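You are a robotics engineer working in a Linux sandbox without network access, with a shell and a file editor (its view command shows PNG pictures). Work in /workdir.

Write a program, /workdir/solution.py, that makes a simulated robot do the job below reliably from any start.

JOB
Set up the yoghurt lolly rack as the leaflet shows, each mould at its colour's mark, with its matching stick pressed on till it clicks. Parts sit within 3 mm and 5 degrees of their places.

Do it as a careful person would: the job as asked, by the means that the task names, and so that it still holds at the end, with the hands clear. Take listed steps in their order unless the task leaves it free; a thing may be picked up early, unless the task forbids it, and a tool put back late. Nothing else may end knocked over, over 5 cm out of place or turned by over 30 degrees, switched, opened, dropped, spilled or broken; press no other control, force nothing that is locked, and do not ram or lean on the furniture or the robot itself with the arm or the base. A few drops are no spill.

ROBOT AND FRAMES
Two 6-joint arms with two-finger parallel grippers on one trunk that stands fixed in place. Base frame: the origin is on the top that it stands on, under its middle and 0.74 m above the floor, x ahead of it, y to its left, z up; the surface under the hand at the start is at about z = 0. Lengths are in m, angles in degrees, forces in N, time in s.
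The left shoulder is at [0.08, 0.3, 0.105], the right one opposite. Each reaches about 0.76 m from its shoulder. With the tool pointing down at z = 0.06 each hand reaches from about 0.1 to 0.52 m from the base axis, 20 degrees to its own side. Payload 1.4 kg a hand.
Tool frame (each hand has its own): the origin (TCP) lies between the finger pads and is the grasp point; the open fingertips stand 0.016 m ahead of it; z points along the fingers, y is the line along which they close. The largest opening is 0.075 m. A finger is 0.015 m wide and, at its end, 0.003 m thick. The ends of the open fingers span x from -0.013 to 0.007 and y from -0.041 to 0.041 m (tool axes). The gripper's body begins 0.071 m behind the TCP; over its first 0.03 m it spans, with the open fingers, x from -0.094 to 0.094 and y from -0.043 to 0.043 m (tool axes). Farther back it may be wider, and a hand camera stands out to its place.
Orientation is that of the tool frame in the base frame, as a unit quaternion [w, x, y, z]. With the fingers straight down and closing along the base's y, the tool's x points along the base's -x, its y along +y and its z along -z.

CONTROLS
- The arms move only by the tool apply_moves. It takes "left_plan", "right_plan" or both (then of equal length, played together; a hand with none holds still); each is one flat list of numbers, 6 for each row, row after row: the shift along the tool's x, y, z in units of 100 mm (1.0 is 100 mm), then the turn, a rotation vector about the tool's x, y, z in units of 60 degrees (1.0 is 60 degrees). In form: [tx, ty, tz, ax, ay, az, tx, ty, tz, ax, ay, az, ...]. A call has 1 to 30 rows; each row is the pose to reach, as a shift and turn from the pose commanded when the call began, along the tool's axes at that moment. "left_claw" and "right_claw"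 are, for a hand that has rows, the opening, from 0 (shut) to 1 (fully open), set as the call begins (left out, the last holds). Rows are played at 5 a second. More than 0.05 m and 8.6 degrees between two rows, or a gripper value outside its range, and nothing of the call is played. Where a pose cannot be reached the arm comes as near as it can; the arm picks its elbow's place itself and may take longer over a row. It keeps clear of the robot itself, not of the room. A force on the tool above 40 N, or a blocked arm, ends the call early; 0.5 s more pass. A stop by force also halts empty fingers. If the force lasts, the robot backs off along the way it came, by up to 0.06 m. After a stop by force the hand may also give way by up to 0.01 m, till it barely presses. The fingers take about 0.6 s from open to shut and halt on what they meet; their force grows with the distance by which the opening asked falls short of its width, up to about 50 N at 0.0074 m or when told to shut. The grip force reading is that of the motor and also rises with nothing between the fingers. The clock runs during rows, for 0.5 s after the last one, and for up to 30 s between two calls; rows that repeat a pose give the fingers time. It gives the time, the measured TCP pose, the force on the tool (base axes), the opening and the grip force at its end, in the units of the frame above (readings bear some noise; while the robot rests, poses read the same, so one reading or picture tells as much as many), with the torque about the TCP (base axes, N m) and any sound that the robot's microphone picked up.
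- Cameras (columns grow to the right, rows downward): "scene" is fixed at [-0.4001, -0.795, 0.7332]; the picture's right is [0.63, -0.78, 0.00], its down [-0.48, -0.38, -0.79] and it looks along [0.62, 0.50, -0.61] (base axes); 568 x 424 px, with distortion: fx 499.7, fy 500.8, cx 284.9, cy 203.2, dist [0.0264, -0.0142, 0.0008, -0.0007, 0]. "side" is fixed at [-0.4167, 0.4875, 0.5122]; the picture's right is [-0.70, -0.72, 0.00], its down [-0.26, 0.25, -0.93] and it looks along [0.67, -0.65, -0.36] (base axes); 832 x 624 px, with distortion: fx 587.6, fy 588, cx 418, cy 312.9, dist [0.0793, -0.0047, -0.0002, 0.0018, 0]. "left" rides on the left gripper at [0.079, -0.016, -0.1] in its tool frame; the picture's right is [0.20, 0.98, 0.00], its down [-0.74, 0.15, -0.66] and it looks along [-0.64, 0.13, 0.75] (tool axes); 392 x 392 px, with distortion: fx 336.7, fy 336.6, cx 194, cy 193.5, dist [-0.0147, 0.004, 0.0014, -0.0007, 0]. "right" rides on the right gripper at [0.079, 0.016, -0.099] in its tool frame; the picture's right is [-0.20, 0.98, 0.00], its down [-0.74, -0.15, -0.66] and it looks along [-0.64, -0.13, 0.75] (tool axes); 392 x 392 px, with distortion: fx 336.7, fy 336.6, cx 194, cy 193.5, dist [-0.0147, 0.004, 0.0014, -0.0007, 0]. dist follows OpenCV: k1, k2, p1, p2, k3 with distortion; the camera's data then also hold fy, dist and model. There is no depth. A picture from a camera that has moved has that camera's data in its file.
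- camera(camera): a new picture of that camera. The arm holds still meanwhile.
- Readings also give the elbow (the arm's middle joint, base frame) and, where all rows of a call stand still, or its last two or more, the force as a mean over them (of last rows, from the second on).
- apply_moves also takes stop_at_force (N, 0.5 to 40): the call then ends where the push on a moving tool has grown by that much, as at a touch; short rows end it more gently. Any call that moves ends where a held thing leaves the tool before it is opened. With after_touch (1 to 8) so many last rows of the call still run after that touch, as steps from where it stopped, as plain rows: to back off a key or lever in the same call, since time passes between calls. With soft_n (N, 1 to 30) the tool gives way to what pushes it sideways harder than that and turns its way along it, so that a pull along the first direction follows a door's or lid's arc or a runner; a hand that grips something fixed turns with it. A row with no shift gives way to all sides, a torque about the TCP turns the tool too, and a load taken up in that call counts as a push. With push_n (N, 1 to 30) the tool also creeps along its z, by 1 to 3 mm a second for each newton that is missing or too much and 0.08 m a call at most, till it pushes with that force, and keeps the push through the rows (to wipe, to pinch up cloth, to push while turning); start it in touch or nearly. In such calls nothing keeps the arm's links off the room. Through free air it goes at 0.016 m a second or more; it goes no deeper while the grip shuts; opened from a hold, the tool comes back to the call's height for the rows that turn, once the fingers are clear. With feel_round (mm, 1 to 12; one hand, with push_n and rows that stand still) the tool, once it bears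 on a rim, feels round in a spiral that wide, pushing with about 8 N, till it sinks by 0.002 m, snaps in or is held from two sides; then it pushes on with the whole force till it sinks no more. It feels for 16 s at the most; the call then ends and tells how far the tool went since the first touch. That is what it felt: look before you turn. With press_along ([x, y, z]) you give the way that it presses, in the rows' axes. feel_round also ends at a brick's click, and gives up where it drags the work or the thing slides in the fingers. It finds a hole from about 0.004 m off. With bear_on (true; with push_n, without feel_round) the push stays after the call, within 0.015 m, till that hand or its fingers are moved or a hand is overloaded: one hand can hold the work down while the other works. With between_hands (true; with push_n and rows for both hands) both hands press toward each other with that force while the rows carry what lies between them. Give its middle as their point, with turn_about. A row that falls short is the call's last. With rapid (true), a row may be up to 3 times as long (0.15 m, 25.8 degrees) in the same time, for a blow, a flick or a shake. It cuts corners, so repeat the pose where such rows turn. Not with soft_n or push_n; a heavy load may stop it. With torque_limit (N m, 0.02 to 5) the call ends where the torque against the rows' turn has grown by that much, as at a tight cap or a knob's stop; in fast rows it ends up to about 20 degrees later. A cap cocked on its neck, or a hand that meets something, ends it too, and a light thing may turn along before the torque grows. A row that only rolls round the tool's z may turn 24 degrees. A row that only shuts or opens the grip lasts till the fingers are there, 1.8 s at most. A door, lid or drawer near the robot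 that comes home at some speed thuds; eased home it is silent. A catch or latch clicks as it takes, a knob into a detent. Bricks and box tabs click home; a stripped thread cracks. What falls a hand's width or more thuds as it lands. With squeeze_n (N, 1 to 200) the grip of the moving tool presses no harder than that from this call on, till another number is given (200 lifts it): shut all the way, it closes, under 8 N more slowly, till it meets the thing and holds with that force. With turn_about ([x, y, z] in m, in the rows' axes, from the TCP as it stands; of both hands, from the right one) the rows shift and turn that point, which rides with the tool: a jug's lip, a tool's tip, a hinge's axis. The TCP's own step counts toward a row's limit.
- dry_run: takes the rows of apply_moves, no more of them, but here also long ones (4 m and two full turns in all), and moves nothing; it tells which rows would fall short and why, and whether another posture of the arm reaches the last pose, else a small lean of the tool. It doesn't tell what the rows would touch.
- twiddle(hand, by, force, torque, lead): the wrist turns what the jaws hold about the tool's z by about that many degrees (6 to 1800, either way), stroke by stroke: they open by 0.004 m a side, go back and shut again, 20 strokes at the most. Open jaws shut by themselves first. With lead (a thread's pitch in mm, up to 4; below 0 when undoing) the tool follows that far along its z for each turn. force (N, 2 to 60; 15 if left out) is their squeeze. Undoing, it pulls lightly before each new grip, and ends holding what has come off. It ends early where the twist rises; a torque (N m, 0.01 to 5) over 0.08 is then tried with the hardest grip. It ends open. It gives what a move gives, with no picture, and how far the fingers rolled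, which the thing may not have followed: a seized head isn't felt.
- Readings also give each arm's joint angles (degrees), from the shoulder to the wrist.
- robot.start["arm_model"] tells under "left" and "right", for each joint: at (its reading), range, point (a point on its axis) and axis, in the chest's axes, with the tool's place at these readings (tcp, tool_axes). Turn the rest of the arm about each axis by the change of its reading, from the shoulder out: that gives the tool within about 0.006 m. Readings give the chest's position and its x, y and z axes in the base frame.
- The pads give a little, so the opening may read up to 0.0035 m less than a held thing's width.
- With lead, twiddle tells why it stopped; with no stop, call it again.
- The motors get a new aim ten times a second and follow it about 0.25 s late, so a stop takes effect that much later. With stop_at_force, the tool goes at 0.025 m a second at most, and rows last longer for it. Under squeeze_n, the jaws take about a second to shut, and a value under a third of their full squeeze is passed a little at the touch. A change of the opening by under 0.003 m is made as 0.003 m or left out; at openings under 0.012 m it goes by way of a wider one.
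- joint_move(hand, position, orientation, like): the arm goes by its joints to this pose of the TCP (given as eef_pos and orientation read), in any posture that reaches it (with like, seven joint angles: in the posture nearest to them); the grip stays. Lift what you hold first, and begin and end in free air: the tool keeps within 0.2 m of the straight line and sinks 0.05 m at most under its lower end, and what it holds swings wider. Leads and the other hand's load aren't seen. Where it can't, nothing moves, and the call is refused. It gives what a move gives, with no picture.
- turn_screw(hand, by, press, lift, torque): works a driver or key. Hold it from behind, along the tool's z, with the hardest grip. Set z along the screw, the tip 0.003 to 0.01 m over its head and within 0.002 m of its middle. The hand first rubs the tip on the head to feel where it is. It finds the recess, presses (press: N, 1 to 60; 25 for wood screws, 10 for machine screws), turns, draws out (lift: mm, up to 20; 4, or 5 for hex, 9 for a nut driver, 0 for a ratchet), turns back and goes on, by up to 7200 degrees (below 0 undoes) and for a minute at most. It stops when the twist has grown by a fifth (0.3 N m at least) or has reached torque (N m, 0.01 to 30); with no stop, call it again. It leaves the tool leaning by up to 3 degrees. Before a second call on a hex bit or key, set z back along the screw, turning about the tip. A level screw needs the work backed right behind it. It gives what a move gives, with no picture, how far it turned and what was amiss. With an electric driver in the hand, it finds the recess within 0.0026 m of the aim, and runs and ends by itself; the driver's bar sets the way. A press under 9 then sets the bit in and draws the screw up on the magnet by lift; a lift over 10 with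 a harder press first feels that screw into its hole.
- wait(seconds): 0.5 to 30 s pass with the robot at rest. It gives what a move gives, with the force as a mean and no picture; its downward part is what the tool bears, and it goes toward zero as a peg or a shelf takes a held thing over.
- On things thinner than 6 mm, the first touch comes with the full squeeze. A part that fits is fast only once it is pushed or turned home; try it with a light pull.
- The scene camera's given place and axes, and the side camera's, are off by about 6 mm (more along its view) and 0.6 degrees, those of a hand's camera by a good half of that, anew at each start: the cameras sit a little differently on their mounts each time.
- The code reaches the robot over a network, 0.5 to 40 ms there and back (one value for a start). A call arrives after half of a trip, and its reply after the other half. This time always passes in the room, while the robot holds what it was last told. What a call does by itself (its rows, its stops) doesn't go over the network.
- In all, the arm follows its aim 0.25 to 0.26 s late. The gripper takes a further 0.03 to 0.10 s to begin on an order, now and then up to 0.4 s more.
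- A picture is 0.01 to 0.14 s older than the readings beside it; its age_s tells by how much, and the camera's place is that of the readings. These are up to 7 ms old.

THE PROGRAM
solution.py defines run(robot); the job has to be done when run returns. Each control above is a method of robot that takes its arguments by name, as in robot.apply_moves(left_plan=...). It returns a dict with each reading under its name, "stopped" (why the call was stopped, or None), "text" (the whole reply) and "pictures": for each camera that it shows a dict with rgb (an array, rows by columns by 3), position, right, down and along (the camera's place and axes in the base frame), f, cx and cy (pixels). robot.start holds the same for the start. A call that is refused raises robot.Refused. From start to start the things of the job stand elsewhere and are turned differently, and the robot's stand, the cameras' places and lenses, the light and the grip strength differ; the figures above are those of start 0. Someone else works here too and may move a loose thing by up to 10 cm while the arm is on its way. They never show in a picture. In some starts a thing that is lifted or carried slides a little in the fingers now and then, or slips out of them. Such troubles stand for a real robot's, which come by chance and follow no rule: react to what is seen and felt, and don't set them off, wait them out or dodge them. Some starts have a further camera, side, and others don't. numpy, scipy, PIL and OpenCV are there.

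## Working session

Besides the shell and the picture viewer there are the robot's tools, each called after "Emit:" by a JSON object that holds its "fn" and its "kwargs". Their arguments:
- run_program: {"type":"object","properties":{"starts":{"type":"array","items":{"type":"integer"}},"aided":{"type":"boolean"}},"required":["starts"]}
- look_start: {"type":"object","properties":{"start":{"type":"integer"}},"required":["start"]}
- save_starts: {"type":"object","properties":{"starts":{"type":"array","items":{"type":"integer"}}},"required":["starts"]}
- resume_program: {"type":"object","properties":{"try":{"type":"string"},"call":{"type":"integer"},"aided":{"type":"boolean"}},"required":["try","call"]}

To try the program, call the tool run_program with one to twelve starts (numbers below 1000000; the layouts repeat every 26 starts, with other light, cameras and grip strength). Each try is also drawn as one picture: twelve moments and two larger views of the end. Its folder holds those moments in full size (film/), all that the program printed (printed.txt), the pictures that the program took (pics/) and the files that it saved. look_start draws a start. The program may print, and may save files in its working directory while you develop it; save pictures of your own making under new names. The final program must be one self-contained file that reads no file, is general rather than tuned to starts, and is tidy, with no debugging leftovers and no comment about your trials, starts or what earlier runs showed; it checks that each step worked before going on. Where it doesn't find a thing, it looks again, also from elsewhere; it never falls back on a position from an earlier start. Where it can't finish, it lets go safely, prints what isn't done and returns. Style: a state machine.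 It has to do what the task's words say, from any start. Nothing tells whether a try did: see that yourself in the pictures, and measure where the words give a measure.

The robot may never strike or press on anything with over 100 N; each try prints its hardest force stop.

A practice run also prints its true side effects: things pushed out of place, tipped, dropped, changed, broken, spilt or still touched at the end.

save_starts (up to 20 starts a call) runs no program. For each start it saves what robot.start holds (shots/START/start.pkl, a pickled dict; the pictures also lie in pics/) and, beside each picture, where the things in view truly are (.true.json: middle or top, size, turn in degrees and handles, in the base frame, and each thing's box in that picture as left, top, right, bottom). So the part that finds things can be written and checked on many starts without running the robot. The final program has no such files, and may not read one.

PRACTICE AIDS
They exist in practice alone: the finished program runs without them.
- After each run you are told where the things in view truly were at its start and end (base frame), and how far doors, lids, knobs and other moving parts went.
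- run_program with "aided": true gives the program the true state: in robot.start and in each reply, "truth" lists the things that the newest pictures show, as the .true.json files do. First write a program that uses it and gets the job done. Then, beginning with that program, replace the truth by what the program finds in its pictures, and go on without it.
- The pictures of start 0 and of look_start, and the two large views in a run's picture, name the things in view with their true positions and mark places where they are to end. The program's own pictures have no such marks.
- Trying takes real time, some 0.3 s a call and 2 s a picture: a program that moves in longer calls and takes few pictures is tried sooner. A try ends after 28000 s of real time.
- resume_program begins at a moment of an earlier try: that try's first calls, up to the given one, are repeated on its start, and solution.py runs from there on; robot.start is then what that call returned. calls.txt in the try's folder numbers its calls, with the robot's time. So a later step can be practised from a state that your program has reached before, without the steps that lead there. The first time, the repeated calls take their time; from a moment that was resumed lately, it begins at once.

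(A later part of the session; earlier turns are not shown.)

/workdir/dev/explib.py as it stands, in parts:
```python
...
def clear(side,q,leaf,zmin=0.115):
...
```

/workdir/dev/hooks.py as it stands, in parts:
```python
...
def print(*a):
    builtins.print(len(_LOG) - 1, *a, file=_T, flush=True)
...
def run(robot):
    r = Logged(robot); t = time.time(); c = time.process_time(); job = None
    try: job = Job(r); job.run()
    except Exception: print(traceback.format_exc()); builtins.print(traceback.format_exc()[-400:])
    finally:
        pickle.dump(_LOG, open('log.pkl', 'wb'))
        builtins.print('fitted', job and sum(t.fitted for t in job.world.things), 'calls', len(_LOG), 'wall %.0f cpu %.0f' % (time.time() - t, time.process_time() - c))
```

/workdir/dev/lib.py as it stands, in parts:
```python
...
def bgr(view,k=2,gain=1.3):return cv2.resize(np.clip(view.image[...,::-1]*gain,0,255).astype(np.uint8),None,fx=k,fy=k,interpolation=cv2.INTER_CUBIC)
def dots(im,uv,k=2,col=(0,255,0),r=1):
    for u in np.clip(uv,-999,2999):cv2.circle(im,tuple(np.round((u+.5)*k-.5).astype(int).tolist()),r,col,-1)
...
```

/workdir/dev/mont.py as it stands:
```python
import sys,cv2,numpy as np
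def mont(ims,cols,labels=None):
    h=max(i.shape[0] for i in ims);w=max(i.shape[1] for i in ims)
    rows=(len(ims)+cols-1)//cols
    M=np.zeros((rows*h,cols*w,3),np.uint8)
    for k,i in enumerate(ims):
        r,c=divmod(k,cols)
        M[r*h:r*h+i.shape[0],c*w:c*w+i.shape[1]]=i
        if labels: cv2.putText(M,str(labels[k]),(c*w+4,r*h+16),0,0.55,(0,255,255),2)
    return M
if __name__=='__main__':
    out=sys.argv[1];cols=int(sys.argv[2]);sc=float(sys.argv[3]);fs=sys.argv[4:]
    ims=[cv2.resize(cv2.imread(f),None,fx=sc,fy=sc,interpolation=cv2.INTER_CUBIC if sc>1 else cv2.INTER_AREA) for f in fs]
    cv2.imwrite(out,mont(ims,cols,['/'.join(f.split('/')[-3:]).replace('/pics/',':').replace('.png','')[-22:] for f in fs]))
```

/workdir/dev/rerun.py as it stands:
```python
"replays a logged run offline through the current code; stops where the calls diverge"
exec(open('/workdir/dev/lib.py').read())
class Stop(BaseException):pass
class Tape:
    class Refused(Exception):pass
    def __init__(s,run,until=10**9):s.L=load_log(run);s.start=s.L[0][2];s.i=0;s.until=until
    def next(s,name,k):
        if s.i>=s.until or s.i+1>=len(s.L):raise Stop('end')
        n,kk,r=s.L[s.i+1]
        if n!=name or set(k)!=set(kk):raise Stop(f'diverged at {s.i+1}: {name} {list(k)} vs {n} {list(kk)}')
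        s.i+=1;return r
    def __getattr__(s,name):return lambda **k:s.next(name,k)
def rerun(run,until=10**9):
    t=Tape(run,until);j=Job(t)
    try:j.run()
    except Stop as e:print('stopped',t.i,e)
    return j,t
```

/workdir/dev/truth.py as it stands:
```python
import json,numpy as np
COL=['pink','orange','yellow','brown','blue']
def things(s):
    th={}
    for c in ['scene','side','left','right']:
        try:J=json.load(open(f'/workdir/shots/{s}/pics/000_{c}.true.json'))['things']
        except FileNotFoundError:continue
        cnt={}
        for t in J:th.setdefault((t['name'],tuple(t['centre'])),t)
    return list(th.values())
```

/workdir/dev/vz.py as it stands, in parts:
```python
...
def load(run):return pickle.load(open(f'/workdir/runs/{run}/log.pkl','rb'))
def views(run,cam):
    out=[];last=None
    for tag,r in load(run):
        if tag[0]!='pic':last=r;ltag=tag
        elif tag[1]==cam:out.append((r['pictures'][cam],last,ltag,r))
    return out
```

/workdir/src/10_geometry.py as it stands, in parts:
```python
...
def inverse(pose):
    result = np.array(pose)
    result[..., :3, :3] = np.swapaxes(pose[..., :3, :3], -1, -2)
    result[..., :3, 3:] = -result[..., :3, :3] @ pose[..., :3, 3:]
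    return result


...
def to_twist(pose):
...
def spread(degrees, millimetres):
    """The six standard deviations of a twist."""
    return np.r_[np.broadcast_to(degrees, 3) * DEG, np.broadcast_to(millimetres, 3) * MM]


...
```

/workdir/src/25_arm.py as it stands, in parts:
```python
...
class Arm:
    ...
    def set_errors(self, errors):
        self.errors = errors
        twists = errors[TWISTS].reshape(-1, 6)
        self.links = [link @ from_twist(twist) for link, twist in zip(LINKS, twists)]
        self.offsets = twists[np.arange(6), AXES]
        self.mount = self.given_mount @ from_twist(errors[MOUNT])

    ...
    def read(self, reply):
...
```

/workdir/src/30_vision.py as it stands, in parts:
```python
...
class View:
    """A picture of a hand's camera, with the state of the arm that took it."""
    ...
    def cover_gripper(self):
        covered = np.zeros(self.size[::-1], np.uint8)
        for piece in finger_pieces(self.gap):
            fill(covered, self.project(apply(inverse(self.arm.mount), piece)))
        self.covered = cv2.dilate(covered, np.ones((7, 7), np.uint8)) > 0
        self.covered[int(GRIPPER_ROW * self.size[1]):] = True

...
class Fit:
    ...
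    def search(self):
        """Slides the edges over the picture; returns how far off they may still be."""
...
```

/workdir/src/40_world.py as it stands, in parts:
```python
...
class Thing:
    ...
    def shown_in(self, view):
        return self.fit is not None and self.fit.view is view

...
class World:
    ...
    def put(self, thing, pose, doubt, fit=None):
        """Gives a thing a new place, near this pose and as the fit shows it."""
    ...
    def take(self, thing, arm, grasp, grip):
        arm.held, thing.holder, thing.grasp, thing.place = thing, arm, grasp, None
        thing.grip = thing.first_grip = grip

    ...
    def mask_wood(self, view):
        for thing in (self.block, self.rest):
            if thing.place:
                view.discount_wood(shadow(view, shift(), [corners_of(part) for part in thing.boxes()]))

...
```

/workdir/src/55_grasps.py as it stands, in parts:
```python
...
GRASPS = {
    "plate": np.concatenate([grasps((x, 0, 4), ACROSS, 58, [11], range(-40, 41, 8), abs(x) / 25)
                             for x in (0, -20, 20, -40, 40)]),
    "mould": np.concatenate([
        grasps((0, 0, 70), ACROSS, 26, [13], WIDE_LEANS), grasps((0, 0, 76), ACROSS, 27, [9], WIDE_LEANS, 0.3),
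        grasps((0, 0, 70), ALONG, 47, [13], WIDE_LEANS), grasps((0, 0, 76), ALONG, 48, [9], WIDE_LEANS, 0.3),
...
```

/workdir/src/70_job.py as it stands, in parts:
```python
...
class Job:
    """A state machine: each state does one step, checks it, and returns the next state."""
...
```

```bash
cd /workdir && cut -c1-200 runs/009_start0/trace.txt | head -150; tail -5 runs/009_start0/printed.txt
```

```text
0 > survey None None 0.0
80 > locate plate None None
80 > reach plate r None
85 > take plate r None
91 > carry plate r 152.5
96 > lower plate r 161.3
97 support not seen base
102 plate base down [-0.1 -1.9  1.5] [-0.6 -0.8  6.1] None None
102 > release plate r 167.4
107 plate rests [-0.3  0.2  0.3  0.6  0.3  1.7] True False
107 > locate pink mould r None
107 > reach pink mould r None
112 > take pink mould r None
118 > carry pink mould r 187.2
122 > lower pink mould r 191.8
133 pink mould plate down [ 0.3 -0.5  1.7] [1.1 1.1 6.7] None None
133 > release pink mould r 202.9
138 pink mould rests [ 0.6 -0.7  0.4  1.3  0.3 -1.2] True False
138 > locate orange mould r None
138 > reach orange mould r None
143 > take orange mould r None
151 > carry orange mould r 223.1
155 > lower orange mould r 229.0
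165 orange mould plate down [ 0.2  0.8 -0. ] [ 0.3 -0.2  0.5] None None
165 > release orange mould r 239.4
170 orange mould rests [ 0.8 -0.4 -0.5  1.2 -0.3 -1. ] True False
170 > locate yellow mould r None
170 > reach yellow mould r None
175 > take yellow mould r None
182 > carry yellow mould r 258.0
186 > lower yellow mould r 263.0
196 yellow mould plate down [-0.  -0.   4.5] [ 0.6 -1.1 -0.5] stopped in row 5 (right hand): the force on the tool changed by as much as was asked; the commanded pose now lies on the row's line, as fa
196 > release yellow mould r 273.5
201 yellow mould rests [-0.2  6.  -0.1 -2.  -0.7  3.4] False False
201 > locate yellow mould r None
201 > reach yellow mould r None
206 > take yellow mould r None
211 > carry yellow mould r 290.8
215 > lower yellow mould r 294.5
224 yellow mould plate down [ 0.6  0.  -0.1] [ 0.9  0.8 -0.3] None None
224 > release yellow mould r 303.8
229 yellow mould rests [ 0.1  0.3 -0.7 -0.3 -0.1 -1.3] True False
229 > locate brown mould r None
229 > reach brown mould r None
234 > take brown mould r None
241 > carry brown mould r 324.6
245 > lower brown mould r 331.1
246 lower: the brown mould does not show in the hand
246 > recover brown mould r None
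248 > locate blue mould r 334.4
248 > reach blue mould r 334.4
253 > take blue mould r None
259 > carry blue mould r 349.2
264 > lower blue mould r 361.8
269 blue mould None down [ 1.  -0.7  0.5] [0.  0.1 2.2] None None
269 > release blue mould r 366.5
274 blue mould rests [-1.2  0.4 -1.4  0.8 -1.2  0.7] False False
274 > locate blue mould r None
274 > reach blue mould r None
279 > take blue mould r None
284 > carry blue mould r 386.4
288 > lower blue mould r 391.7
289 support not seen plate
294 touch early
300 blue mould plate down [ 4.9 -0.2 10. ] [-0.2  0.5  0.1] stopped in row 4 (right hand): the force on the tool changed by as much as was asked; the commanded pose now lies on the row's line, as far 
300 > release blue mould r 404.3
305 blue mould rests [0. 0. 0. 0. 0. 0.] False True
305 > locate blue mould r None
313 > reach blue mould r None
319 > locate blue mould r 431.9
321 > reach blue mould r None
327 > locate blue mould r 440.1
339 > reach blue mould r None
342 > locate blue mould r None
344 > reach blue mould r None
347 > locate blue mould r None
349 > reach blue mould r None
352 > locate brown mould r None
377 > reach brown mould r None
383 > locate brown mould r 521.1
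401 > reach brown mould r None
407 > locate brown mould r 562.0
426 > reach brown mould r None
432 > locate brown mould r 607.3
450 > reach brown mould r None
453 > locate brown mould r None
473 > reach brown mould r None
476 > locate brown mould r None
496 > reach brown mould r None
502 > locate orange stick r 736.6
502 > reach orange stick r 736.6
508 > locate orange stick r 748.1
525 > reach orange stick r None
530 > take orange stick r None
536 > carry orange stick r 793.4
542 > lower orange stick r 809.8
548 orange stick None down [-0.   4.6  2.1] [-0.3 -0.1  0.7] None None
548 > release orange stick r 815.1
553 orange stick rests [-0.7 -0.  -0.2  1.8  0.5  0. ] False False
553 > locate orange stick r None
553 > reach orange stick r None
558 > take orange stick r None
564 > carry orange stick r 837.1
569 > lower orange stick r 848.5
579 orange stick orange mould down [ 1.2 -0.7  2.1] [-1.6  0.2  6.7] None None
579 > press orange stick r 859.1
580 press 12 [ 0.6 -0.2 -2.8] [-2.7 -0.7 11.9] None False
581 press 20 [ 1.9 -1.2 -6.2] [-5.4 -2.3 20.9] None False
582 press 30 [ 2.  -1.5 -8.7] [-8.7 -2.4 29.9] None False
582 > release orange stick r 864.3
587 orange stick rests [-3.6  0.9 -2.4 -0.5  2.3 -0.5] False False
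587 > locate orange stick r None
587 > reach orange stick r None
592 > take orange stick r None
597 > carry orange stick r 883.3
598 carry: the orange stick does not show in the hand
598 > recover orange stick r None
600 > locate yellow stick r 886.8
600 locate: no way to move the yellow stick
600 > recover yellow stick r 886.8
602 > locate pink stick r 890.5
602 > reach pink stick r 890.5
608 > locate pink stick r 899.0
611 > reach pink stick r None
617 > take pink stick r None
623 > carry pink stick r 926.4
628 > lower pink stick r 935.9
629 support not seen pink mould
640 pink stick pink mould down [ 2.  -4.9  7.5] [-0.3 -0.4  6.2] None None
640 > press pink stick r 948.7
641 press 12 [ 1.9  0.5 -8.3] [-2.9 -1.4  9.6] None False
642 press 20 [  8.2   1.  -11.4] [-9.6 -3.6 18.4] None False
643 press 30 [ 17.6   1.7 -14.7] [-9.6 -4.7 26.4] None False
643 > release pink stick r 953.9
648 pink stick rests [ 0.2 -0.2 -1.   0.3  0.7  0. ] False False
648 > locate pink stick r None
649 > reach pink stick l 962.1
654 > take pink stick l None
659 > carry pink stick l 978.7
660 carry: the pink stick does not show in the hand
660 > recover pink stick l None
662 > locate yellow stick l 982.1
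662 locate: no way to move the yellow stick
662 > recover yellow stick l 982.1
664 > locate yellow stick l 985.7
664 locate: no way to move the yellow stick
664 > recover yellow stick l 985.7
666 > locate yellow stick l 989.1
666 locate: no way to move the yellow stick
666 > recover yellow stick l 989.1
```

View /workdir/runs/009_start4/film.png

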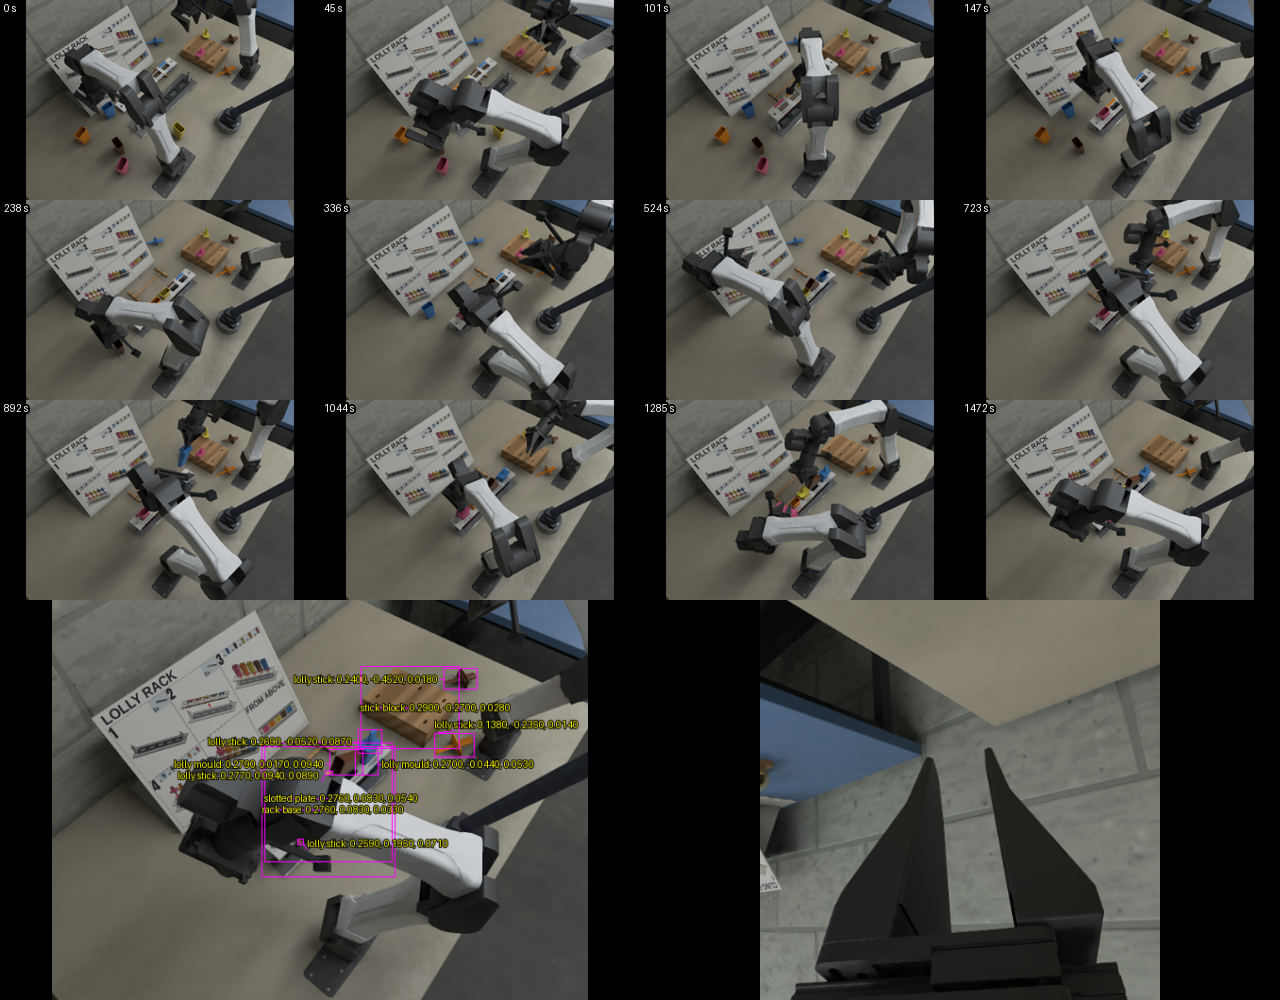

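```bash
cd /workdir && ls runs/009_start0 runs/009_start4; ls runs/009_start0/pics | wc -l; tail -3 runs/009_start0/calls.txt | cut -c1-300; free -m; grep -v '> \(locate\|reach\|take\|release\|lower\|press\)' runs/009_start4/trace.txt | cut -c1-130 | head -120
```

```text
runs/009_start0:
calls.txt
film
film.png
pics
printed.txt
solution.py
trace.txt

runs/009_start4:
calls.txt
film
film.png
log.pkl
pics
printed.txt
solution.py
trace.txt
534
748 1183.0 s camera
749 1188.9 s apply_moves
750 1188.9 s camera
               total        used        free      shared  buff/cache   available
Mem:            3984         329        3639          13         236        3655
Swap:              0           0           0
0 > survey None None 0.0
44 > carry plate l 98.4
49 support not seen base
53 plate base down [0.3 0.7 0.9] [-0.1 -0.7  1.7] None None
58 plate rests [ 0.1 -0.2  0.1  0.1 -0.1 -0.4] True False
68 > carry pink mould l 127.0
82 pink mould plate down [ 0.3 -0.3  0.4] [ 0.1 -0.8  0. ] None None
87 pink mould rests [ 0.2 -0.5  0.2  0.5 -0.8 -0.1] True False
98 > carry orange mould l 161.7
115 orange mould plate down [0.3 0.8 2.6] [ 0.6 -0.1  0.8] stopped in row 5 (left hand): the force on the tool changed by as much 
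120 orange mould rests [-0.3  1.1 -0.2 -0.8 -0.1 -0.7] True False
130 > carry yellow mould l 205.3
145 yellow mould plate down [-1.1 -0.8  1.3] [ 1.5 -1.2  5.7] None None
150 yellow mould rests [-1.4 -0.2 -0.  -0.2 -2.7 -1.1] True False
160 > carry brown mould l 242.9
169 touch early
175 brown mould plate down [13.6  3.6  2. ] [-0.1  3.4  4.8] None None
180 brown mould rests [ 1.7 -1.6  1.  -2.   2.5  5.6] False False
217 locate: the brown mould is not to be found
217 > recover brown mould r None
230 > carry blue mould l 372.8
245 blue mould plate down [1.5 0.4 4.4] [-0.8  0.7  0.3] stopped in row 5 (left hand): the force on the tool changed by as much as
250 blue mould rests [ 1.6 -0.9 -0.4 -0.2 -2.2  6.4] False False
277 > carry blue mould r 446.3
291 blue mould plate down [-0.5  0.3 -0.4] [ 0.3  0.2 -0.7] None None
296 blue mould rests [-0.5 -1.  -1.4  0.6  0.3 -0.6] True False
330 locate: the brown mould is not to be found
330 > recover brown mould r None
360 locate: the brown mould is not to be found
360 > recover brown mould r None
391 locate: the brown mould is not to be found
391 > recover brown mould r None
404 > carry blue stick r 653.0
410 support not seen blue mould
420 blue stick blue mould down [-0.4 -0.3  0.6] [-1.1  0.3  7.8] None None
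421 press 12 [ 0.7 -0.3 -0.6] [-1.5 -0.9 10.5] None False
422 press 20 [ 2.3 -0.9 -1.8] [-4.2  1.3 16.6] None False
423 press 30 [ 4.3 -2.7 -7.6] [-5.  -1.2 23.7] None False
428 blue stick rests [-2.6  0.2  0.4 -0.4  1.4  2.2] False False
439 > carry blue stick r 702.7
455 blue stick blue mould down [-0.7  0.2  2.1] [ 0.1 -1.3  6. ] None None
456 press 12 [-0.4 -0.2 -0.5] [-0.1 -1.3 12.1] None False
457 press 20 [-0.7 -0.3 -1.8] [-0.6 -2.1 22.1] None False
458 press 30 [-2.1  0.1 -7.3] [-1.7 -3.6 26.4] None False
463 blue stick rests [-0.9 -0.3  1.1 -3.5  1.7  3.6] False False
473 > carry blue stick r 741.9
487 blue stick blue mould down [-2.3  1.   2.5] [ 0.  -1.1  1.5] stopped in row 5 (right hand): the force on the tool changed by a
488 press 12 [-0.6 -0.6 -1.2] [-0.3 -1.7 12.9] None False
489 press 20 [-0.7 -0.6 -1.7] [-0.7 -1.3 19.3] None False
490 press 30 [-1.7 -0.2 -8. ] [-1.8 -2.7 27.6] None False
495 blue stick rests [-0.9 -0.8  0.5 -2.4  0.6  2.6] False False
506 > carry blue stick r 780.5
519 blue stick blue mould down [-5.1  1.   1.9] [-0.1 -0.3  0.5] stopped in row 5 (right hand): the force on the tool changed by a
520 press 12 [-0.9 -0.3 -1.5] [-0.1 -1.8 13.2] None False
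521 press 20 [-0.9 -0.5 -2.1] [-1.2 -2.6 21. ] None False
522 press 30 [-1.4 -0.  -7.9] [-2.  -4.3 26.3] None False
527 blue stick rests [ 0.7 -0.9 -0.1 -2.5  1.2  2.4] False False
537 > carry blue stick r 817.2
550 blue stick blue mould down [-0.4 -0.6  2.4] [-0.1 -0.6  1.6] stopped in row 5 (right hand): the force on the tool changed by a
551 press 12 [-0.8 -0.5 -1.2] [ 0.7 -1.2 12.5] None False
552 press 20 [-1.3 -0.8 -2. ] [-0.6 -1.5 19.2] None False
553 press 30 [-2.6 -2.4 -7.6] [-1.4 -3.  27. ] None False
558 blue stick rests [-1.2 -0.3  0.8 -2.3  1.9  2.7] False False
568 > carry blue stick r 853.7
573 support not seen blue mould
582 blue stick blue mould down [-1.8  0.7  2.9] [-0.7  0.8  1.1] stopped in row 5 (right hand): the force on the tool changed by a
583 press 12 [-0.5 -0.7 -1.2] [-0.2 -1.1 12.8] None False
584 press 20 [-0.4  0.4 -2.2] [-0.5 -2.2 19.4] None False
585 press 30 [-1.8  1.  -8. ] [-1.5 -3.4 28. ] None False
590 blue stick rests [ 1.8 -0.4  0.3 -3.   1.7  3. ] False False
600 > carry blue stick r 891.9
605 support not seen blue mould
613 blue stick blue mould down [-2.4  0.6  2.3] [0.1 0.9 1.2] stopped in row 5 (right hand): the force on the tool changed by as m
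614 press 12 [-0.3 -0.5 -1.4] [-1.6 -3.1 13.5] None False
615 press 20 [-0.6  0.1 -2.3] [-1.2 -3.2 19.4] None False
616 press 30 [-1.5  0.6 -7.9] [-2.8 -5.5 26.7] None False
621 blue stick rests [ 2.3 -0.1  0.1 -3.   1.1  2.2] False False
634 take: the jaws missed the orange stick (gap 0.0 mm)
634 > recover orange stick l 938.0
647 > carry pink stick r 963.4
661 pink stick pink mould down [ 3.3 -1.2  5.5] [ 0.8 -1.3  6.3] None None
662 press 12 [-0.6  1.7 -1.9] [-0.7 -4.1 12.4] None False
663 press 20 [-1.   1.7 -4.4] [-2.2 -9.6 19.2] None False
664 press 30 [ -1.8   1.6 -13.7] [ -3.7 -15.6  26.4] None False
669 pink stick rests [ 3.  -6.3 -0.9  0.1  0.2  5.3] False False
689 > carry pink stick l 1020.8
699 touch early
705 pink stick pink mould down [0.3 0.4 0.5] [-1.  -0.3  8.9] None None
706 press 12 [ 0.6  0.4 -4.1] [-3.2  0.5 13. ] None False
707 press 20 [ 1.7  0.6 -6.8] [-4.   1.  20.2] None False
708 press 30 [  4.2   0.5 -11.6] [-7.7  2.1 27.3] None False
713 pink stick rests [ 0.2 -0.2  0.3  0.3  0.8  0.9] False False
723 > carry pink stick l 1059.8
724 carry: the pink stick does not show in the hand
724 > recover pink stick l None
737 > carry yellow stick r 1082.2
754 yellow stick yellow mould down [-9.5  1.6 12.1] [-1.6 -1.6  1.1] stopped in row 4 (right hand): the force on the tool changed 
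755 press 12 [-0.5 -1.4 -5. ] [-1.   0.5 11.9] None False
756 press 20 [-0.9  0.3 -8.7] [-0.6 -2.6 19. ] None False
757 press 30 [ -1.3   3.9 -15.8] [-3.5 -7.8 25.4] None False
762 yellow stick rests [-3.   2.   1.5  2.1  0.6  7.6] False False
797 > carry yellow stick r 1189.5
812 yellow stick yellow mould down [-4.2  0.4  7.1] [-0.4 -0.4 -0.1] stopped in row 5 (right hand): the force on the tool changed 
813 press 12 [ 0.2 -0.9 -1.7] [-1.7 -2.4 12.5] None False
814 press 20 [ 0.  -0.7 -3. ] [-1.7 -3.9 19.2] None False
815 press 30 [ -1.    1.9 -10.6] [-1.1 -7.5 25.9] None False
820 yellow stick rests [-3.5  6.8  3.3  1.  -0.4  7.2] False False
874 take: the jaws missed the orange stick (gap 0.0 mm)
874 > recover orange stick l 1313.6
901 take: the jaws missed the orange stick (gap 0.0 mm)
901 > recover orange stick l 1352.5
938 take: the jaws missed the orange stick (gap 0.0 mm)
938 > recover orange stick l 1420.2
963 take: the jaws missed the orange stick (gap 0.0 mm)
963 > recover orange stick l 1462.0
965 > finish None l 1465.0
967 Not done: brown mould, pink stick, orange stick, yellow stick, brown stick, blue stick
```

```bash
cd /workdir && cat > dev/t14.py <<'E'
exec(open('/workdir/dev/lib.py').read())
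L=pickle.load(open('/workdir/runs/009_start4/log.pkl','rb'))
import collections
C=collections.Counter();ex={}
for i,(n,k,r) in enumerate(L):
    for key in r:C[key]+=1
    if r.get('stopped'):ex.setdefault(r['stopped'][20:70],(i,r['stopped']))
    for line in r.get('text','').split('\n'):
        if line.split(':')[0] not in L[0][2] and not line.startswith('stopped'):ex.setdefault(line[:25],(i,line[:400]))
print([ (k,v) for k,v in C.items() if v<500])
for v in ex.values():print(v)
print([r for n,k,r in L if n=='camera'][60]['truth'][:2])
E
python dev/t14.py | cut -c1-700 | head -40
```

```text
[('arm_model', 1), ('taken', 283), ("left joints allow a turn about the tool's z of", 308), ("right joints allow a turn about the tool's z of", 376), ('left_mean force', 125), ('right_mean force', 125), ('stopped in row 5 (left hand)', 2), ('stopped in row 4 (left hand)', 1), ('heard', 3), ('stopped in row 5 (right hand)', 6), ('the right upper arm leant on something, up to 12 N', 9), ('left hand out of reach, approached as far as the arm can', 24), ('the right upper arm leant on something, up to 10 N', 7), ('the right upper arm leant on something, up to 11 N', 8), ('the right upper arm leant on something, up to 6 N', 2), ('stopped in row 7 (left hand)', 1), ('stopped in row 4 (right hand)',
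(1, 'taken')
(3, "left joints allow a turn about the tool's z of: [130.0, -130.0]")
(4, "right joints allow a turn about the tool's z of: [130.0, -130.0]")
(35, 'left_mean force: [0.43, -0.17, 0.54]')
(35, 'right_mean force: [0.35, -0.07, -0.13]')
(42, 'left_mean force: [0.55, 0.18, 1.01]')
(42, 'right_mean force: [-0.14, 0.02, -0.11]')
(54, 'left_mean force: [-0.02, 0.07, 0.72]')
(54, 'right_mean force: [0.08, 0.16, -0.17]')
(59, 'left_mean force: [-0.2, 0.4, 0.09]')
(59, 'right_mean force: [-0.19, -0.22, -0.24]')
(66, 'left_mean force: [0.06, -0.14, 0.07]')
(66, 'right_mean force: [-0.05, 0.06, -0.04]')
(83, 'left_mean force: [0.8, -0.08, 0.34]')
(83, 'right_mean force: [-0.18, -0.09, -0.07]')
(88, 'left_mean force: [-0.27, 0.12, 0.11]')
(88, 'right_mean force: [-0.03, -0.11, -0.16]')
(96, 'left_mean force: [0.22, -0.15, 0.2]')
(96, 'right_mean force: [0.16, -0.29, -0.3]')
(115, "stopped in row 5 (left hand): the force on the tool changed by as much as was asked; the commanded pose now lies on the row's line, as far along as the tool got")
(116, 'left_mean force: [-0.19, 0.34, -0.16]')
(116, 'right_mean force: [-0.27, -0.46, 0.68]')
(121, 'left_mean force: [-0.44, 0.08, -0.77]')
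(121, 'right_mean force: [0.27, -0.14, 0.28]')
(128, 'left_mean force: [-0.05, 0.08, 0.15]')
(128, 'right_mean force: [-0.04, -0.17, 0.64]')
(146, 'left_mean force: [0.54, -0.43, 1.06]')
(146, 'right_mean force: [0.25, -0.29, 0.56]')
(151, 'left_mean force: [-0.14, -0.23, -0.15]')
(151, 'right_mean force: [0.21, -0.38, 0.71]')
(176, 'left_mean force: [0.26, 0.58, 1.5]')
(176, 'right_mean force: [0.05, -0.13, 0.42]')
(182, 'left_mean force: [-0.09, -0.25, -0.07]')
(218, 'left_mean force: [-0.72, 0.04, -0.36]')
(218, 'right_mean force: [0.02, -0.18, -0.02]')
(221, 'left_mean force: [-0.22, -0.31, 0.0]')
(221, 'right_mean force: [-0.34, -0.1, -0.53]')
(228, 'left_mean force: [0.07, 0.08, -0.2]')
(228, 'right_mean force: [-0.42, -0.42, -0.4]')
```

```bash
cd /workdir && cat > dev/t14.py <<'E'
exec(open('/workdir/dev/lib.py').read())
import re
L=pickle.load(open(f'/workdir/runs/{sys.argv[1]}/log.pkl','rb'))
ex={}
for i,(n,k,r) in enumerate(L):
    for key in r:
        if key not in L[0][2] and not re.search('mean force|joints allow|taken',key):ex.setdefault(re.sub(r'\d+','#',key+str(r[key])[:30]),[]).append((i,key,r[key]))
for v in ex.values():print([x[0] for x in v][:40],v[0][1],':',str(v[0][2])[:330])
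print([r for n,k,r in L if n=='camera'][60]['truth'][:1])
E
python dev/t14.py 009_start4 | cut -c1-600; grep -n '^\(2[89][0-9]\|6[12][0-9]\) ' runs/009_start4/trace.txt | cut -c1-100 | head -20
```

```text
[115, 169, 245, 699] stopped in row 5 (left hand) : the force on the tool changed by as much as was asked; the commanded pose now lies on the row's line, as far along as the tool got
[420, 706] heard : snap
[487, 519, 550, 582, 613, 754, 812] stopped in row 5 (right hand) : the force on the tool changed by as much as was asked; the commanded pose now lies on the row's line, as far along as the tool got
[629, 630, 631, 632, 633, 634, 635, 636, 869, 870, 871, 872, 873, 874, 875, 876, 896, 897, 898, 899, 900, 901, 902, 903, 933, 934, 935, 936, 937, 938, 939, 940, 958, 959, 960, 961, 962, 963, 964, 965] the right upper arm leant on something, up to 12 N : 
[630, 631, 632, 633, 869, 870, 871, 872, 873, 877, 884, 897, 898, 899, 900, 934, 935, 936, 937, 941, 959, 960, 961, 962] left hand out of reach, approached as far as the arm can : row 1 (row 1: the arm would meet the other arm; short by 0.007 m and 1.0 degrees)
[725] heard : thud
[877, 879, 880, 941, 943, 944] the left forearm leant on something, up to 19 N : 
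[883] right hand out of reach, approached as far as the arm can : row 4 (row 4: the arm would meet the other arm; short by 0.009 m and 3.0 degrees)
[{'name': 'rack base', 'centre': [0.276, 0.083, 0.033], 'size': [0.38, 0.09, 0.066], 'yaw': -93.0, 'tilt': 0, 'foot_top_z': [0.0, 0.066]}]
65:281 > lower blue mould r 450.1
66:291 blue mould plate down [-0.5  0.3 -0.4] [ 0.3  0.2 -0.7] None None
67:291 > release blue mould r 460.7
68:296 blue mould rests [-0.5 -1.  -1.4  0.6  0.3 -0.6] True False
69:296 > locate brown mould r None
70:296 > reach brown mould r None
160:613 blue stick blue mould down [-2.4  0.6  2.3] [0.1 0.9 1.2] stopped in row 5 (right hand): the
161:613 > press blue stick r 905.7
162:614 press 12 [-0.3 -0.5 -1.4] [-1.6 -3.1 13.5] None False
163:615 press 20 [-0.6  0.1 -2.3] [-1.2 -3.2 19.4] None False
164:616 press 30 [-1.5  0.6 -7.9] [-2.8 -5.5 26.7] None False
165:616 > release blue stick r 911.0
166:621 blue stick rests [ 2.3 -0.1  0.1 -3.   1.1  2.2] False False
167:621 > locate orange stick r None
168:622 > reach orange stick l 922.1
169:628 > take orange stick l None
```

```bash
cd /workdir && cat > dev/snap.py <<'E'
_SNAP = []; _FITS = []
def _note(name):
    f = getattr(World, name)
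    def g(w, view, thing):
        fit = f(w, view, thing)
        if fit.count >= 16: _FITS.append(dict(name=thing.name, count=fit.count, share=fit.share, showing=fit.showing, surprise=fit.surprise, good=thing.shown_in(view), pixels=fit.pixels.astype(np.float16), pose=fit.pose, view=id(view)))
        return fit
    setattr(World, name, g)
_note('sight'); _note('sight_held')
_update = World.update
def _u(w, view):
    _FITS.clear(); _update(w, view)
    _SNAP.append(dict(call=_now(), side=view.arm.side, gap=view.gap, errors=[a.errors for a in w.arms], q=[a.q for a in w.arms], camera=view.pose, fits=list(_FITS),
        things={t.name: dict(pose=t.pose, held=bool(t.holder), lost=t.lost, fitted=t.fitted, grip=t.grip, first=t.first_grip) for t in w.things if t.place or t.holder}))
World.update = _u
E
cat >> dev/lib.py <<'E'
def load_snaps(run):return {s['call']:s for s in pickle.load(open(f'/workdir/runs/{run}/snap.pkl','rb'))}
def raw_log(run):return pickle.load(open(f'/workdir/runs/{run}/log.pkl','rb'))
def picture_at(L,i):
    (side,p),=L[i][2]['pictures'].items();return side,{**p,'rgb':cv2.imdecode(p['rgb'],1) if p['rgb'].ndim<3 else p['rgb']}
def world_at(L,s):
    "a world like the snapshot's, and the snapshot's view"
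    w=World(L[0][2]);side,p=picture_at(L,s['call']);arm=w.arms[side=='right']
    for a,e,q in zip(w.arms,s['errors'],s['q']):a.set_errors(e);a.q=q
    for t in w.things:
        d=s['things'].get(t.name)
        if d and d['held']:w.take(t,arm,GRASPS[t.kind][0],d['first']);t.grip=d['grip']
        elif d:w.put(t,d['pose'],spread(.3,.5));t.lost=d['lost'];t.fitted=d['fitted']
    w.covariance[:110,:110]*=1e-4;arm.gap=s['gap'];v=View(p,arm);v.pose=s['camera'];v.cover_gripper();w.mask_wood(v);return w,v
def show(run,calls,cols=4,k=1.0,out='a'):
    L=raw_log(run);S=load_snaps(run);ims=[]
    calls=[c for c in calls if c in S]
    for c in calls:
        s=S[c];w,v=world_at(L,s);im=bgr(v,k,1.15);y=32
        for f in s['fits']:
            dots(im,f['pixels'].astype(float),k,(0,255,0) if f['good'] else(0,0,255),1 if k>1.2 else 0)
            if s['things'][f['name']]['held'] or not f['good']:cv2.putText(im,'%s n%d s%.2f !%.1f'%(f['name'],f['count'],f['share'],f['surprise']),(2,y),0,.4,(255,0,255),1);y+=13
        ims.append(im)
    cv2.imwrite(f'/workdir/tmp/{out}.png',mont(ims,cols,calls))
E
cat > dev/show.py <<'E'
exec(open('/workdir/dev/lib.py').read())
for f in glob.glob('/workdir/tmp/*.png'):os.remove(f)
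calls=[c for a in sys.argv[4:] for c in (range(int(a.split('-')[0]),int(a.split('-')[-1])+1))]
show(sys.argv[1],calls,int(sys.argv[2]),float(sys.argv[3]))
E
cat > dev/resnap.py <<'E'
exec(open('/workdir/dev/rerun.py').read());exec(open('/workdir/dev/snap.py').read())
t=Tape(sys.argv[1],int(sys.argv[2]));_now=lambda:t.i;j=Job(t)
_p=print;print=lambda *a:0
_add=World.add_view
def add(w,p,a):
    if len(w.views)>40:w.views[-40].features=w.views[-40].image=None
    return _add(w,p,a)
World.add_view=add
try:j.run()
except Stop as e:_p(t.i,e)
pickle.dump(_SNAP,open(f'/workdir/runs/{sys.argv[1]}/snap.pkl','wb'))
E
time python dev/resnap.py 009_start4 770 && python dev/show.py 009_start4 4 1 158-182
```

```text
770 end
real	2m44.867s
user	2m27.155s
sys	0m4.888s
```

View /workdir/tmp/a.png

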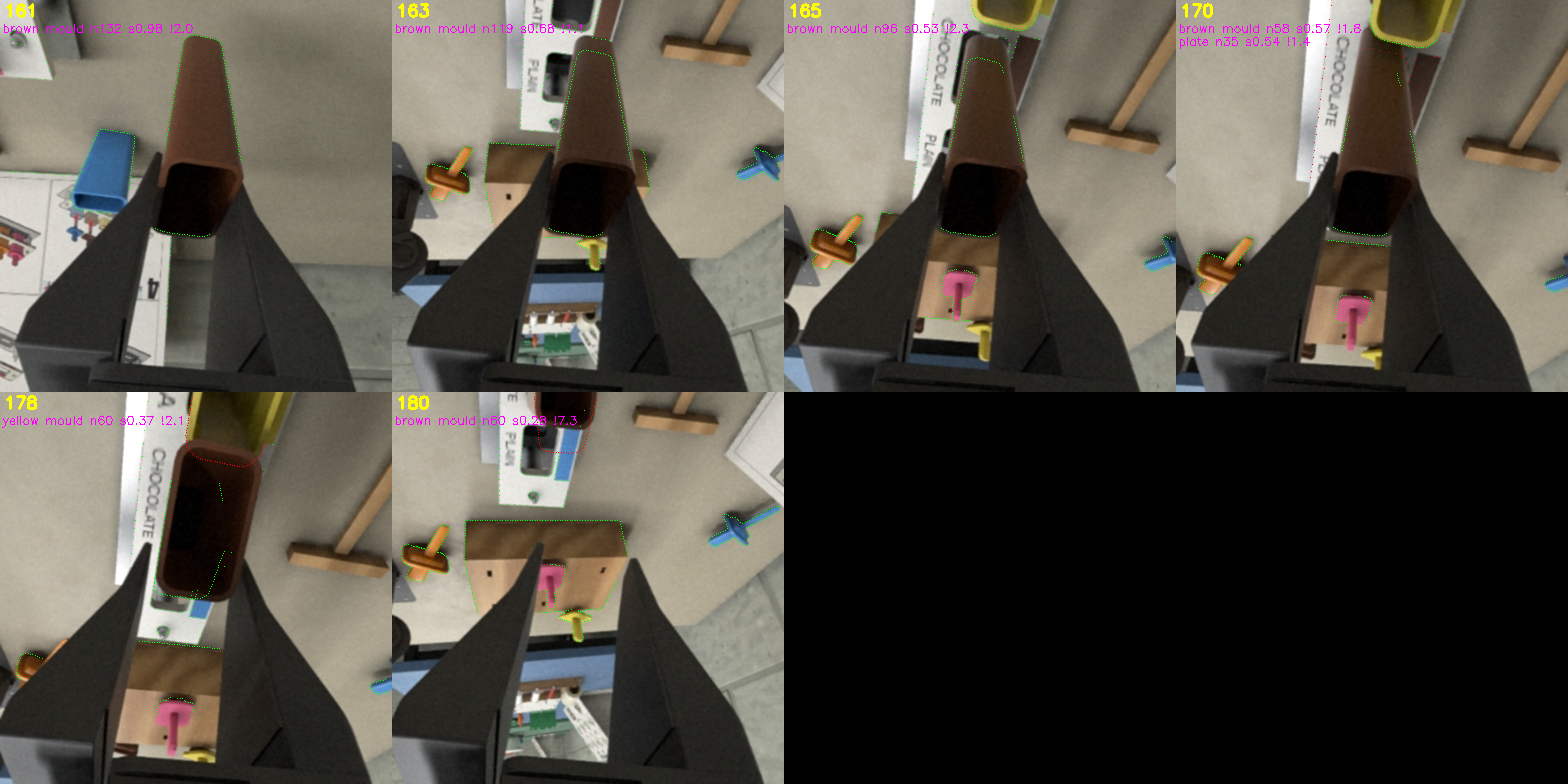

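```bash
cd /workdir && python dev/show.py 009_start4 5 0.85 405-428 648-669 738-756
```

```text
(no output)
```

View /workdir/tmp/a.png

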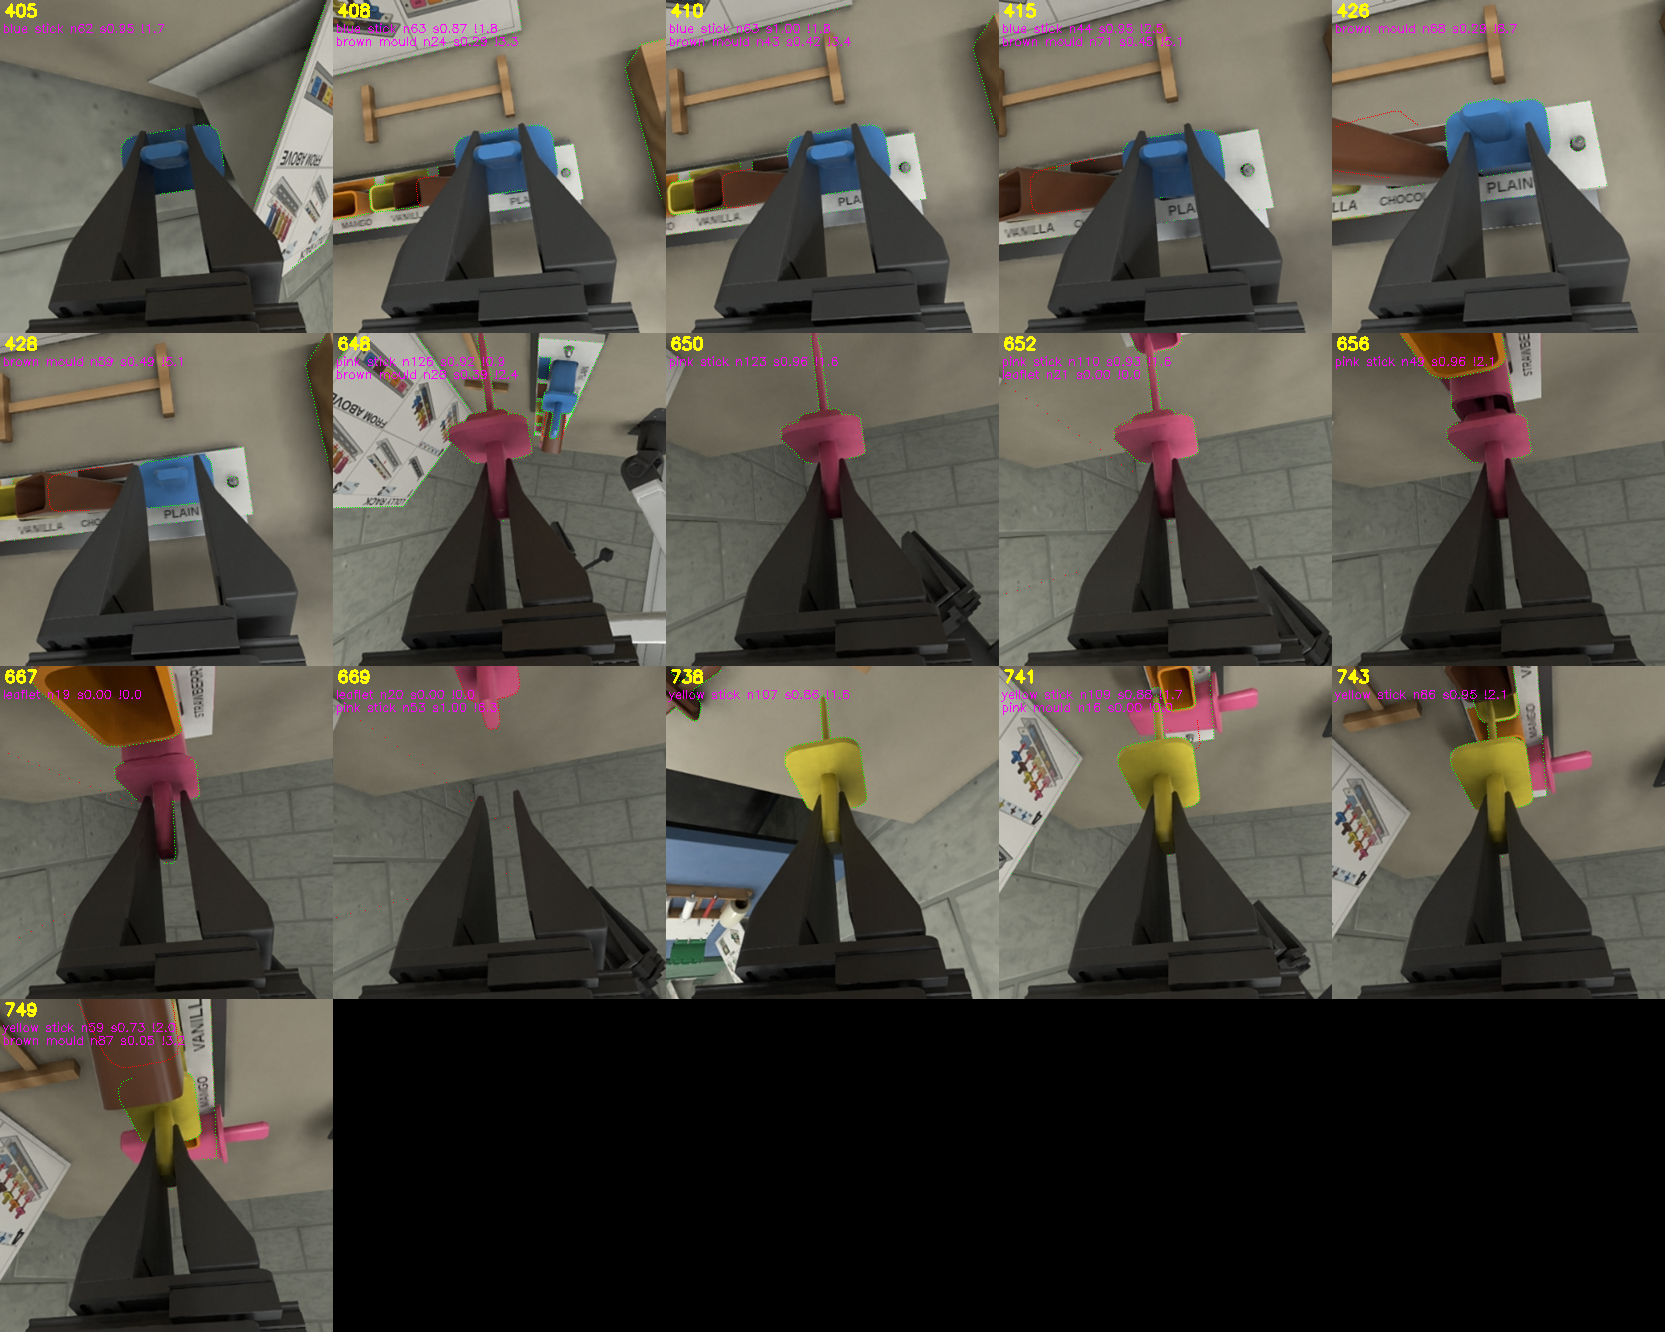

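```bash
cd /workdir && python dev/show.py 009_start4 4 1.15 69-82 231-250 | head; python - <<'E'
exec(open('/workdir/dev/lib.py').read())
S=load_snaps('009_start4');L=raw_log('009_start4')
for c,s in S.items():
    for n,t in s['things'].items():
        if t['held'] and c<300 and 'mould' in n:
            f=[f for f in s['fits'] if f['name']=='plate']
            loc=(to_twist(inverse(s['things']['plate']['pose'])@s['camera']@f[0]['pose'])*U).round(1) if f else ''
            print(c,n[:3],(to_twist(inverse(t['first'])@t['grip'])*U).round(1),'plate local',loc,f and (f[0]['count'],round(f[0]['share'],2)))
E
```

```text
69 pin [ 0.2 -0.6 -0.3  0.8 -0.3  0.2] plate local  []
71 pin [-0.5 -0.5 -0.1  0.7  0.   1.1] plate local [-0.   0.1  0.1 -0.6 -0.4 -0.3] (np.int64(91), np.float64(0.9))
73 pin [-0.1 -0.2 -0.5  0.4 -0.1  0.6] plate local [ 0.1  0.   0.1 -0.5 -0.3 -0.1] (np.int64(112), np.float64(0.94))
79 pin [ 1.5  0.  -1.1  0.3  1.7  0.6] plate local [ 0.  -0.2 -0.1 -0.4 -0.5  0.5] (np.int64(89), np.float64(0.96))
99 ora [ 0.4 -0.2 -0.2 -0.3  0.4 -0.3] plate local  []
102 ora [ 1.7 -0.1  0.2 -0.3  2.2  0. ] plate local [ 0.1  0.1 -0.1  0.6  0.1 -0.9] (np.int64(67), np.float64(0.79))
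104 ora [ 0.6 -1.3  0.1  1.7  1.   1. ] plate local [ 0.2 -0.  -0.   0.4  0.3  0.5] (np.int64(83), np.float64(0.8))
110 ora [ 1.5  2.4  1.7 -2.8  2.9  0.6] plate local [ 0.2 -0.   0.  -0.3  0.3  0.6] (np.int64(53), np.float64(0.91))
131 yel [0.4 0.9 0.5 0.1 0.8 0. ] plate local [ 0.2  0.1 -0.1  0.1 -0.4 -0.1] (np.int64(181), np.float64(0.96))
133 yel [-0.3  1.9  0.  -3.1 -0.1 -1.2] plate local [-0.2 -0.2  0.  -0.1 -0.1 -0.5] (np.int64(85), np.float64(0.89))
135 yel [-0.6  1.2  0.2 -1.8 -0.5 -0.8] plate local [-0.2 -0.2  0.1  0.1 -0.1 -0.2] (np.int64(56), np.float64(0.66))
141 yel [ 0.2 -1.   1.1 -0.3 -0.5 -2.4] plate local [-0.2 -0.  -0.1 -0.  -0.5 -0.3] (np.int64(85), np.float64(0.75))
161 bro [ 1.2  0.3  0.5 -0.8  1.3 -1.4] plate local [-0.1  0.1  0.1 -0.1  0.1 -0.3] (np.int64(22), np.float64(0.86))
163 bro [0. 0. 0. 0. 0. 0.] plate local [-0.2 -0.1 -0.1  0.2 -0.4 -0.1] (np.int64(74), np.float64(0.89))
165 bro [ 0.1  3.5  0.1 -5.  -0.1 -1.1] plate local [ 0.1 -0.2 -0.1  0.4 -0.3  0.2] (np.int64(54), np.float64(0.78))
170 bro [ 0.2  2.1  0.3 -2.  -0.1 -0.4] plate local [-0.2 -0.   0.1 -0.6  0.9 -0.3] (np.int64(35), np.float64(0.54))
231 blu [ 0.4 -0.6  0.2  1.2  0.4  0.1] plate local  []
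234 blu [ 0.5  0.7  0.5  0.9  0.3 -0.1] plate local [-0.1 -0.2  0.   1.1 -0.6 -0.2] (np.int64(24), np.float64(0.88))
236 blu [ 0.5  0.3  0.4  1.1  0.6 -1. ] plate local [-0.1 -0.2 -0.2 -0.1  0.6  0. ] (np.int64(17), np.float64(0.88))
240 blu [0. 0. 0. 0. 0. 0.] plate local [ 0.  -0.  -0.1  0.   0.4  0. ] (np.int64(18), np.float64(0.67))
278 blu [-0.1  1.4 -0.4 -3.2 -0.2 -0.3] plate local [ 0.   0.1  0.1 -0.5  0.6  0.5] (np.int64(52), np.float64(0.96))
280 blu [-0.   1.3 -0.6 -3.2 -0.1 -0.3] plate local [-0.   0.2  0.2 -0.7  0.2  0. ] (np.int64(54), np.float64(0.93))
282 blu [-0.1  1.5 -0.4 -2.9 -0.1 -0. ] plate local [ 0.   0.1  0.1 -0.2 -0.1 -0.3] (np.int64(56), np.float64(0.95))
286 blu [-0.   1.5 -0.1 -2.5 -0.1  0.2] plate local [ 0.1  0.2  0.2 -0.5 -0.8  0.6] (np.int64(41), np.float64(0.76))
```

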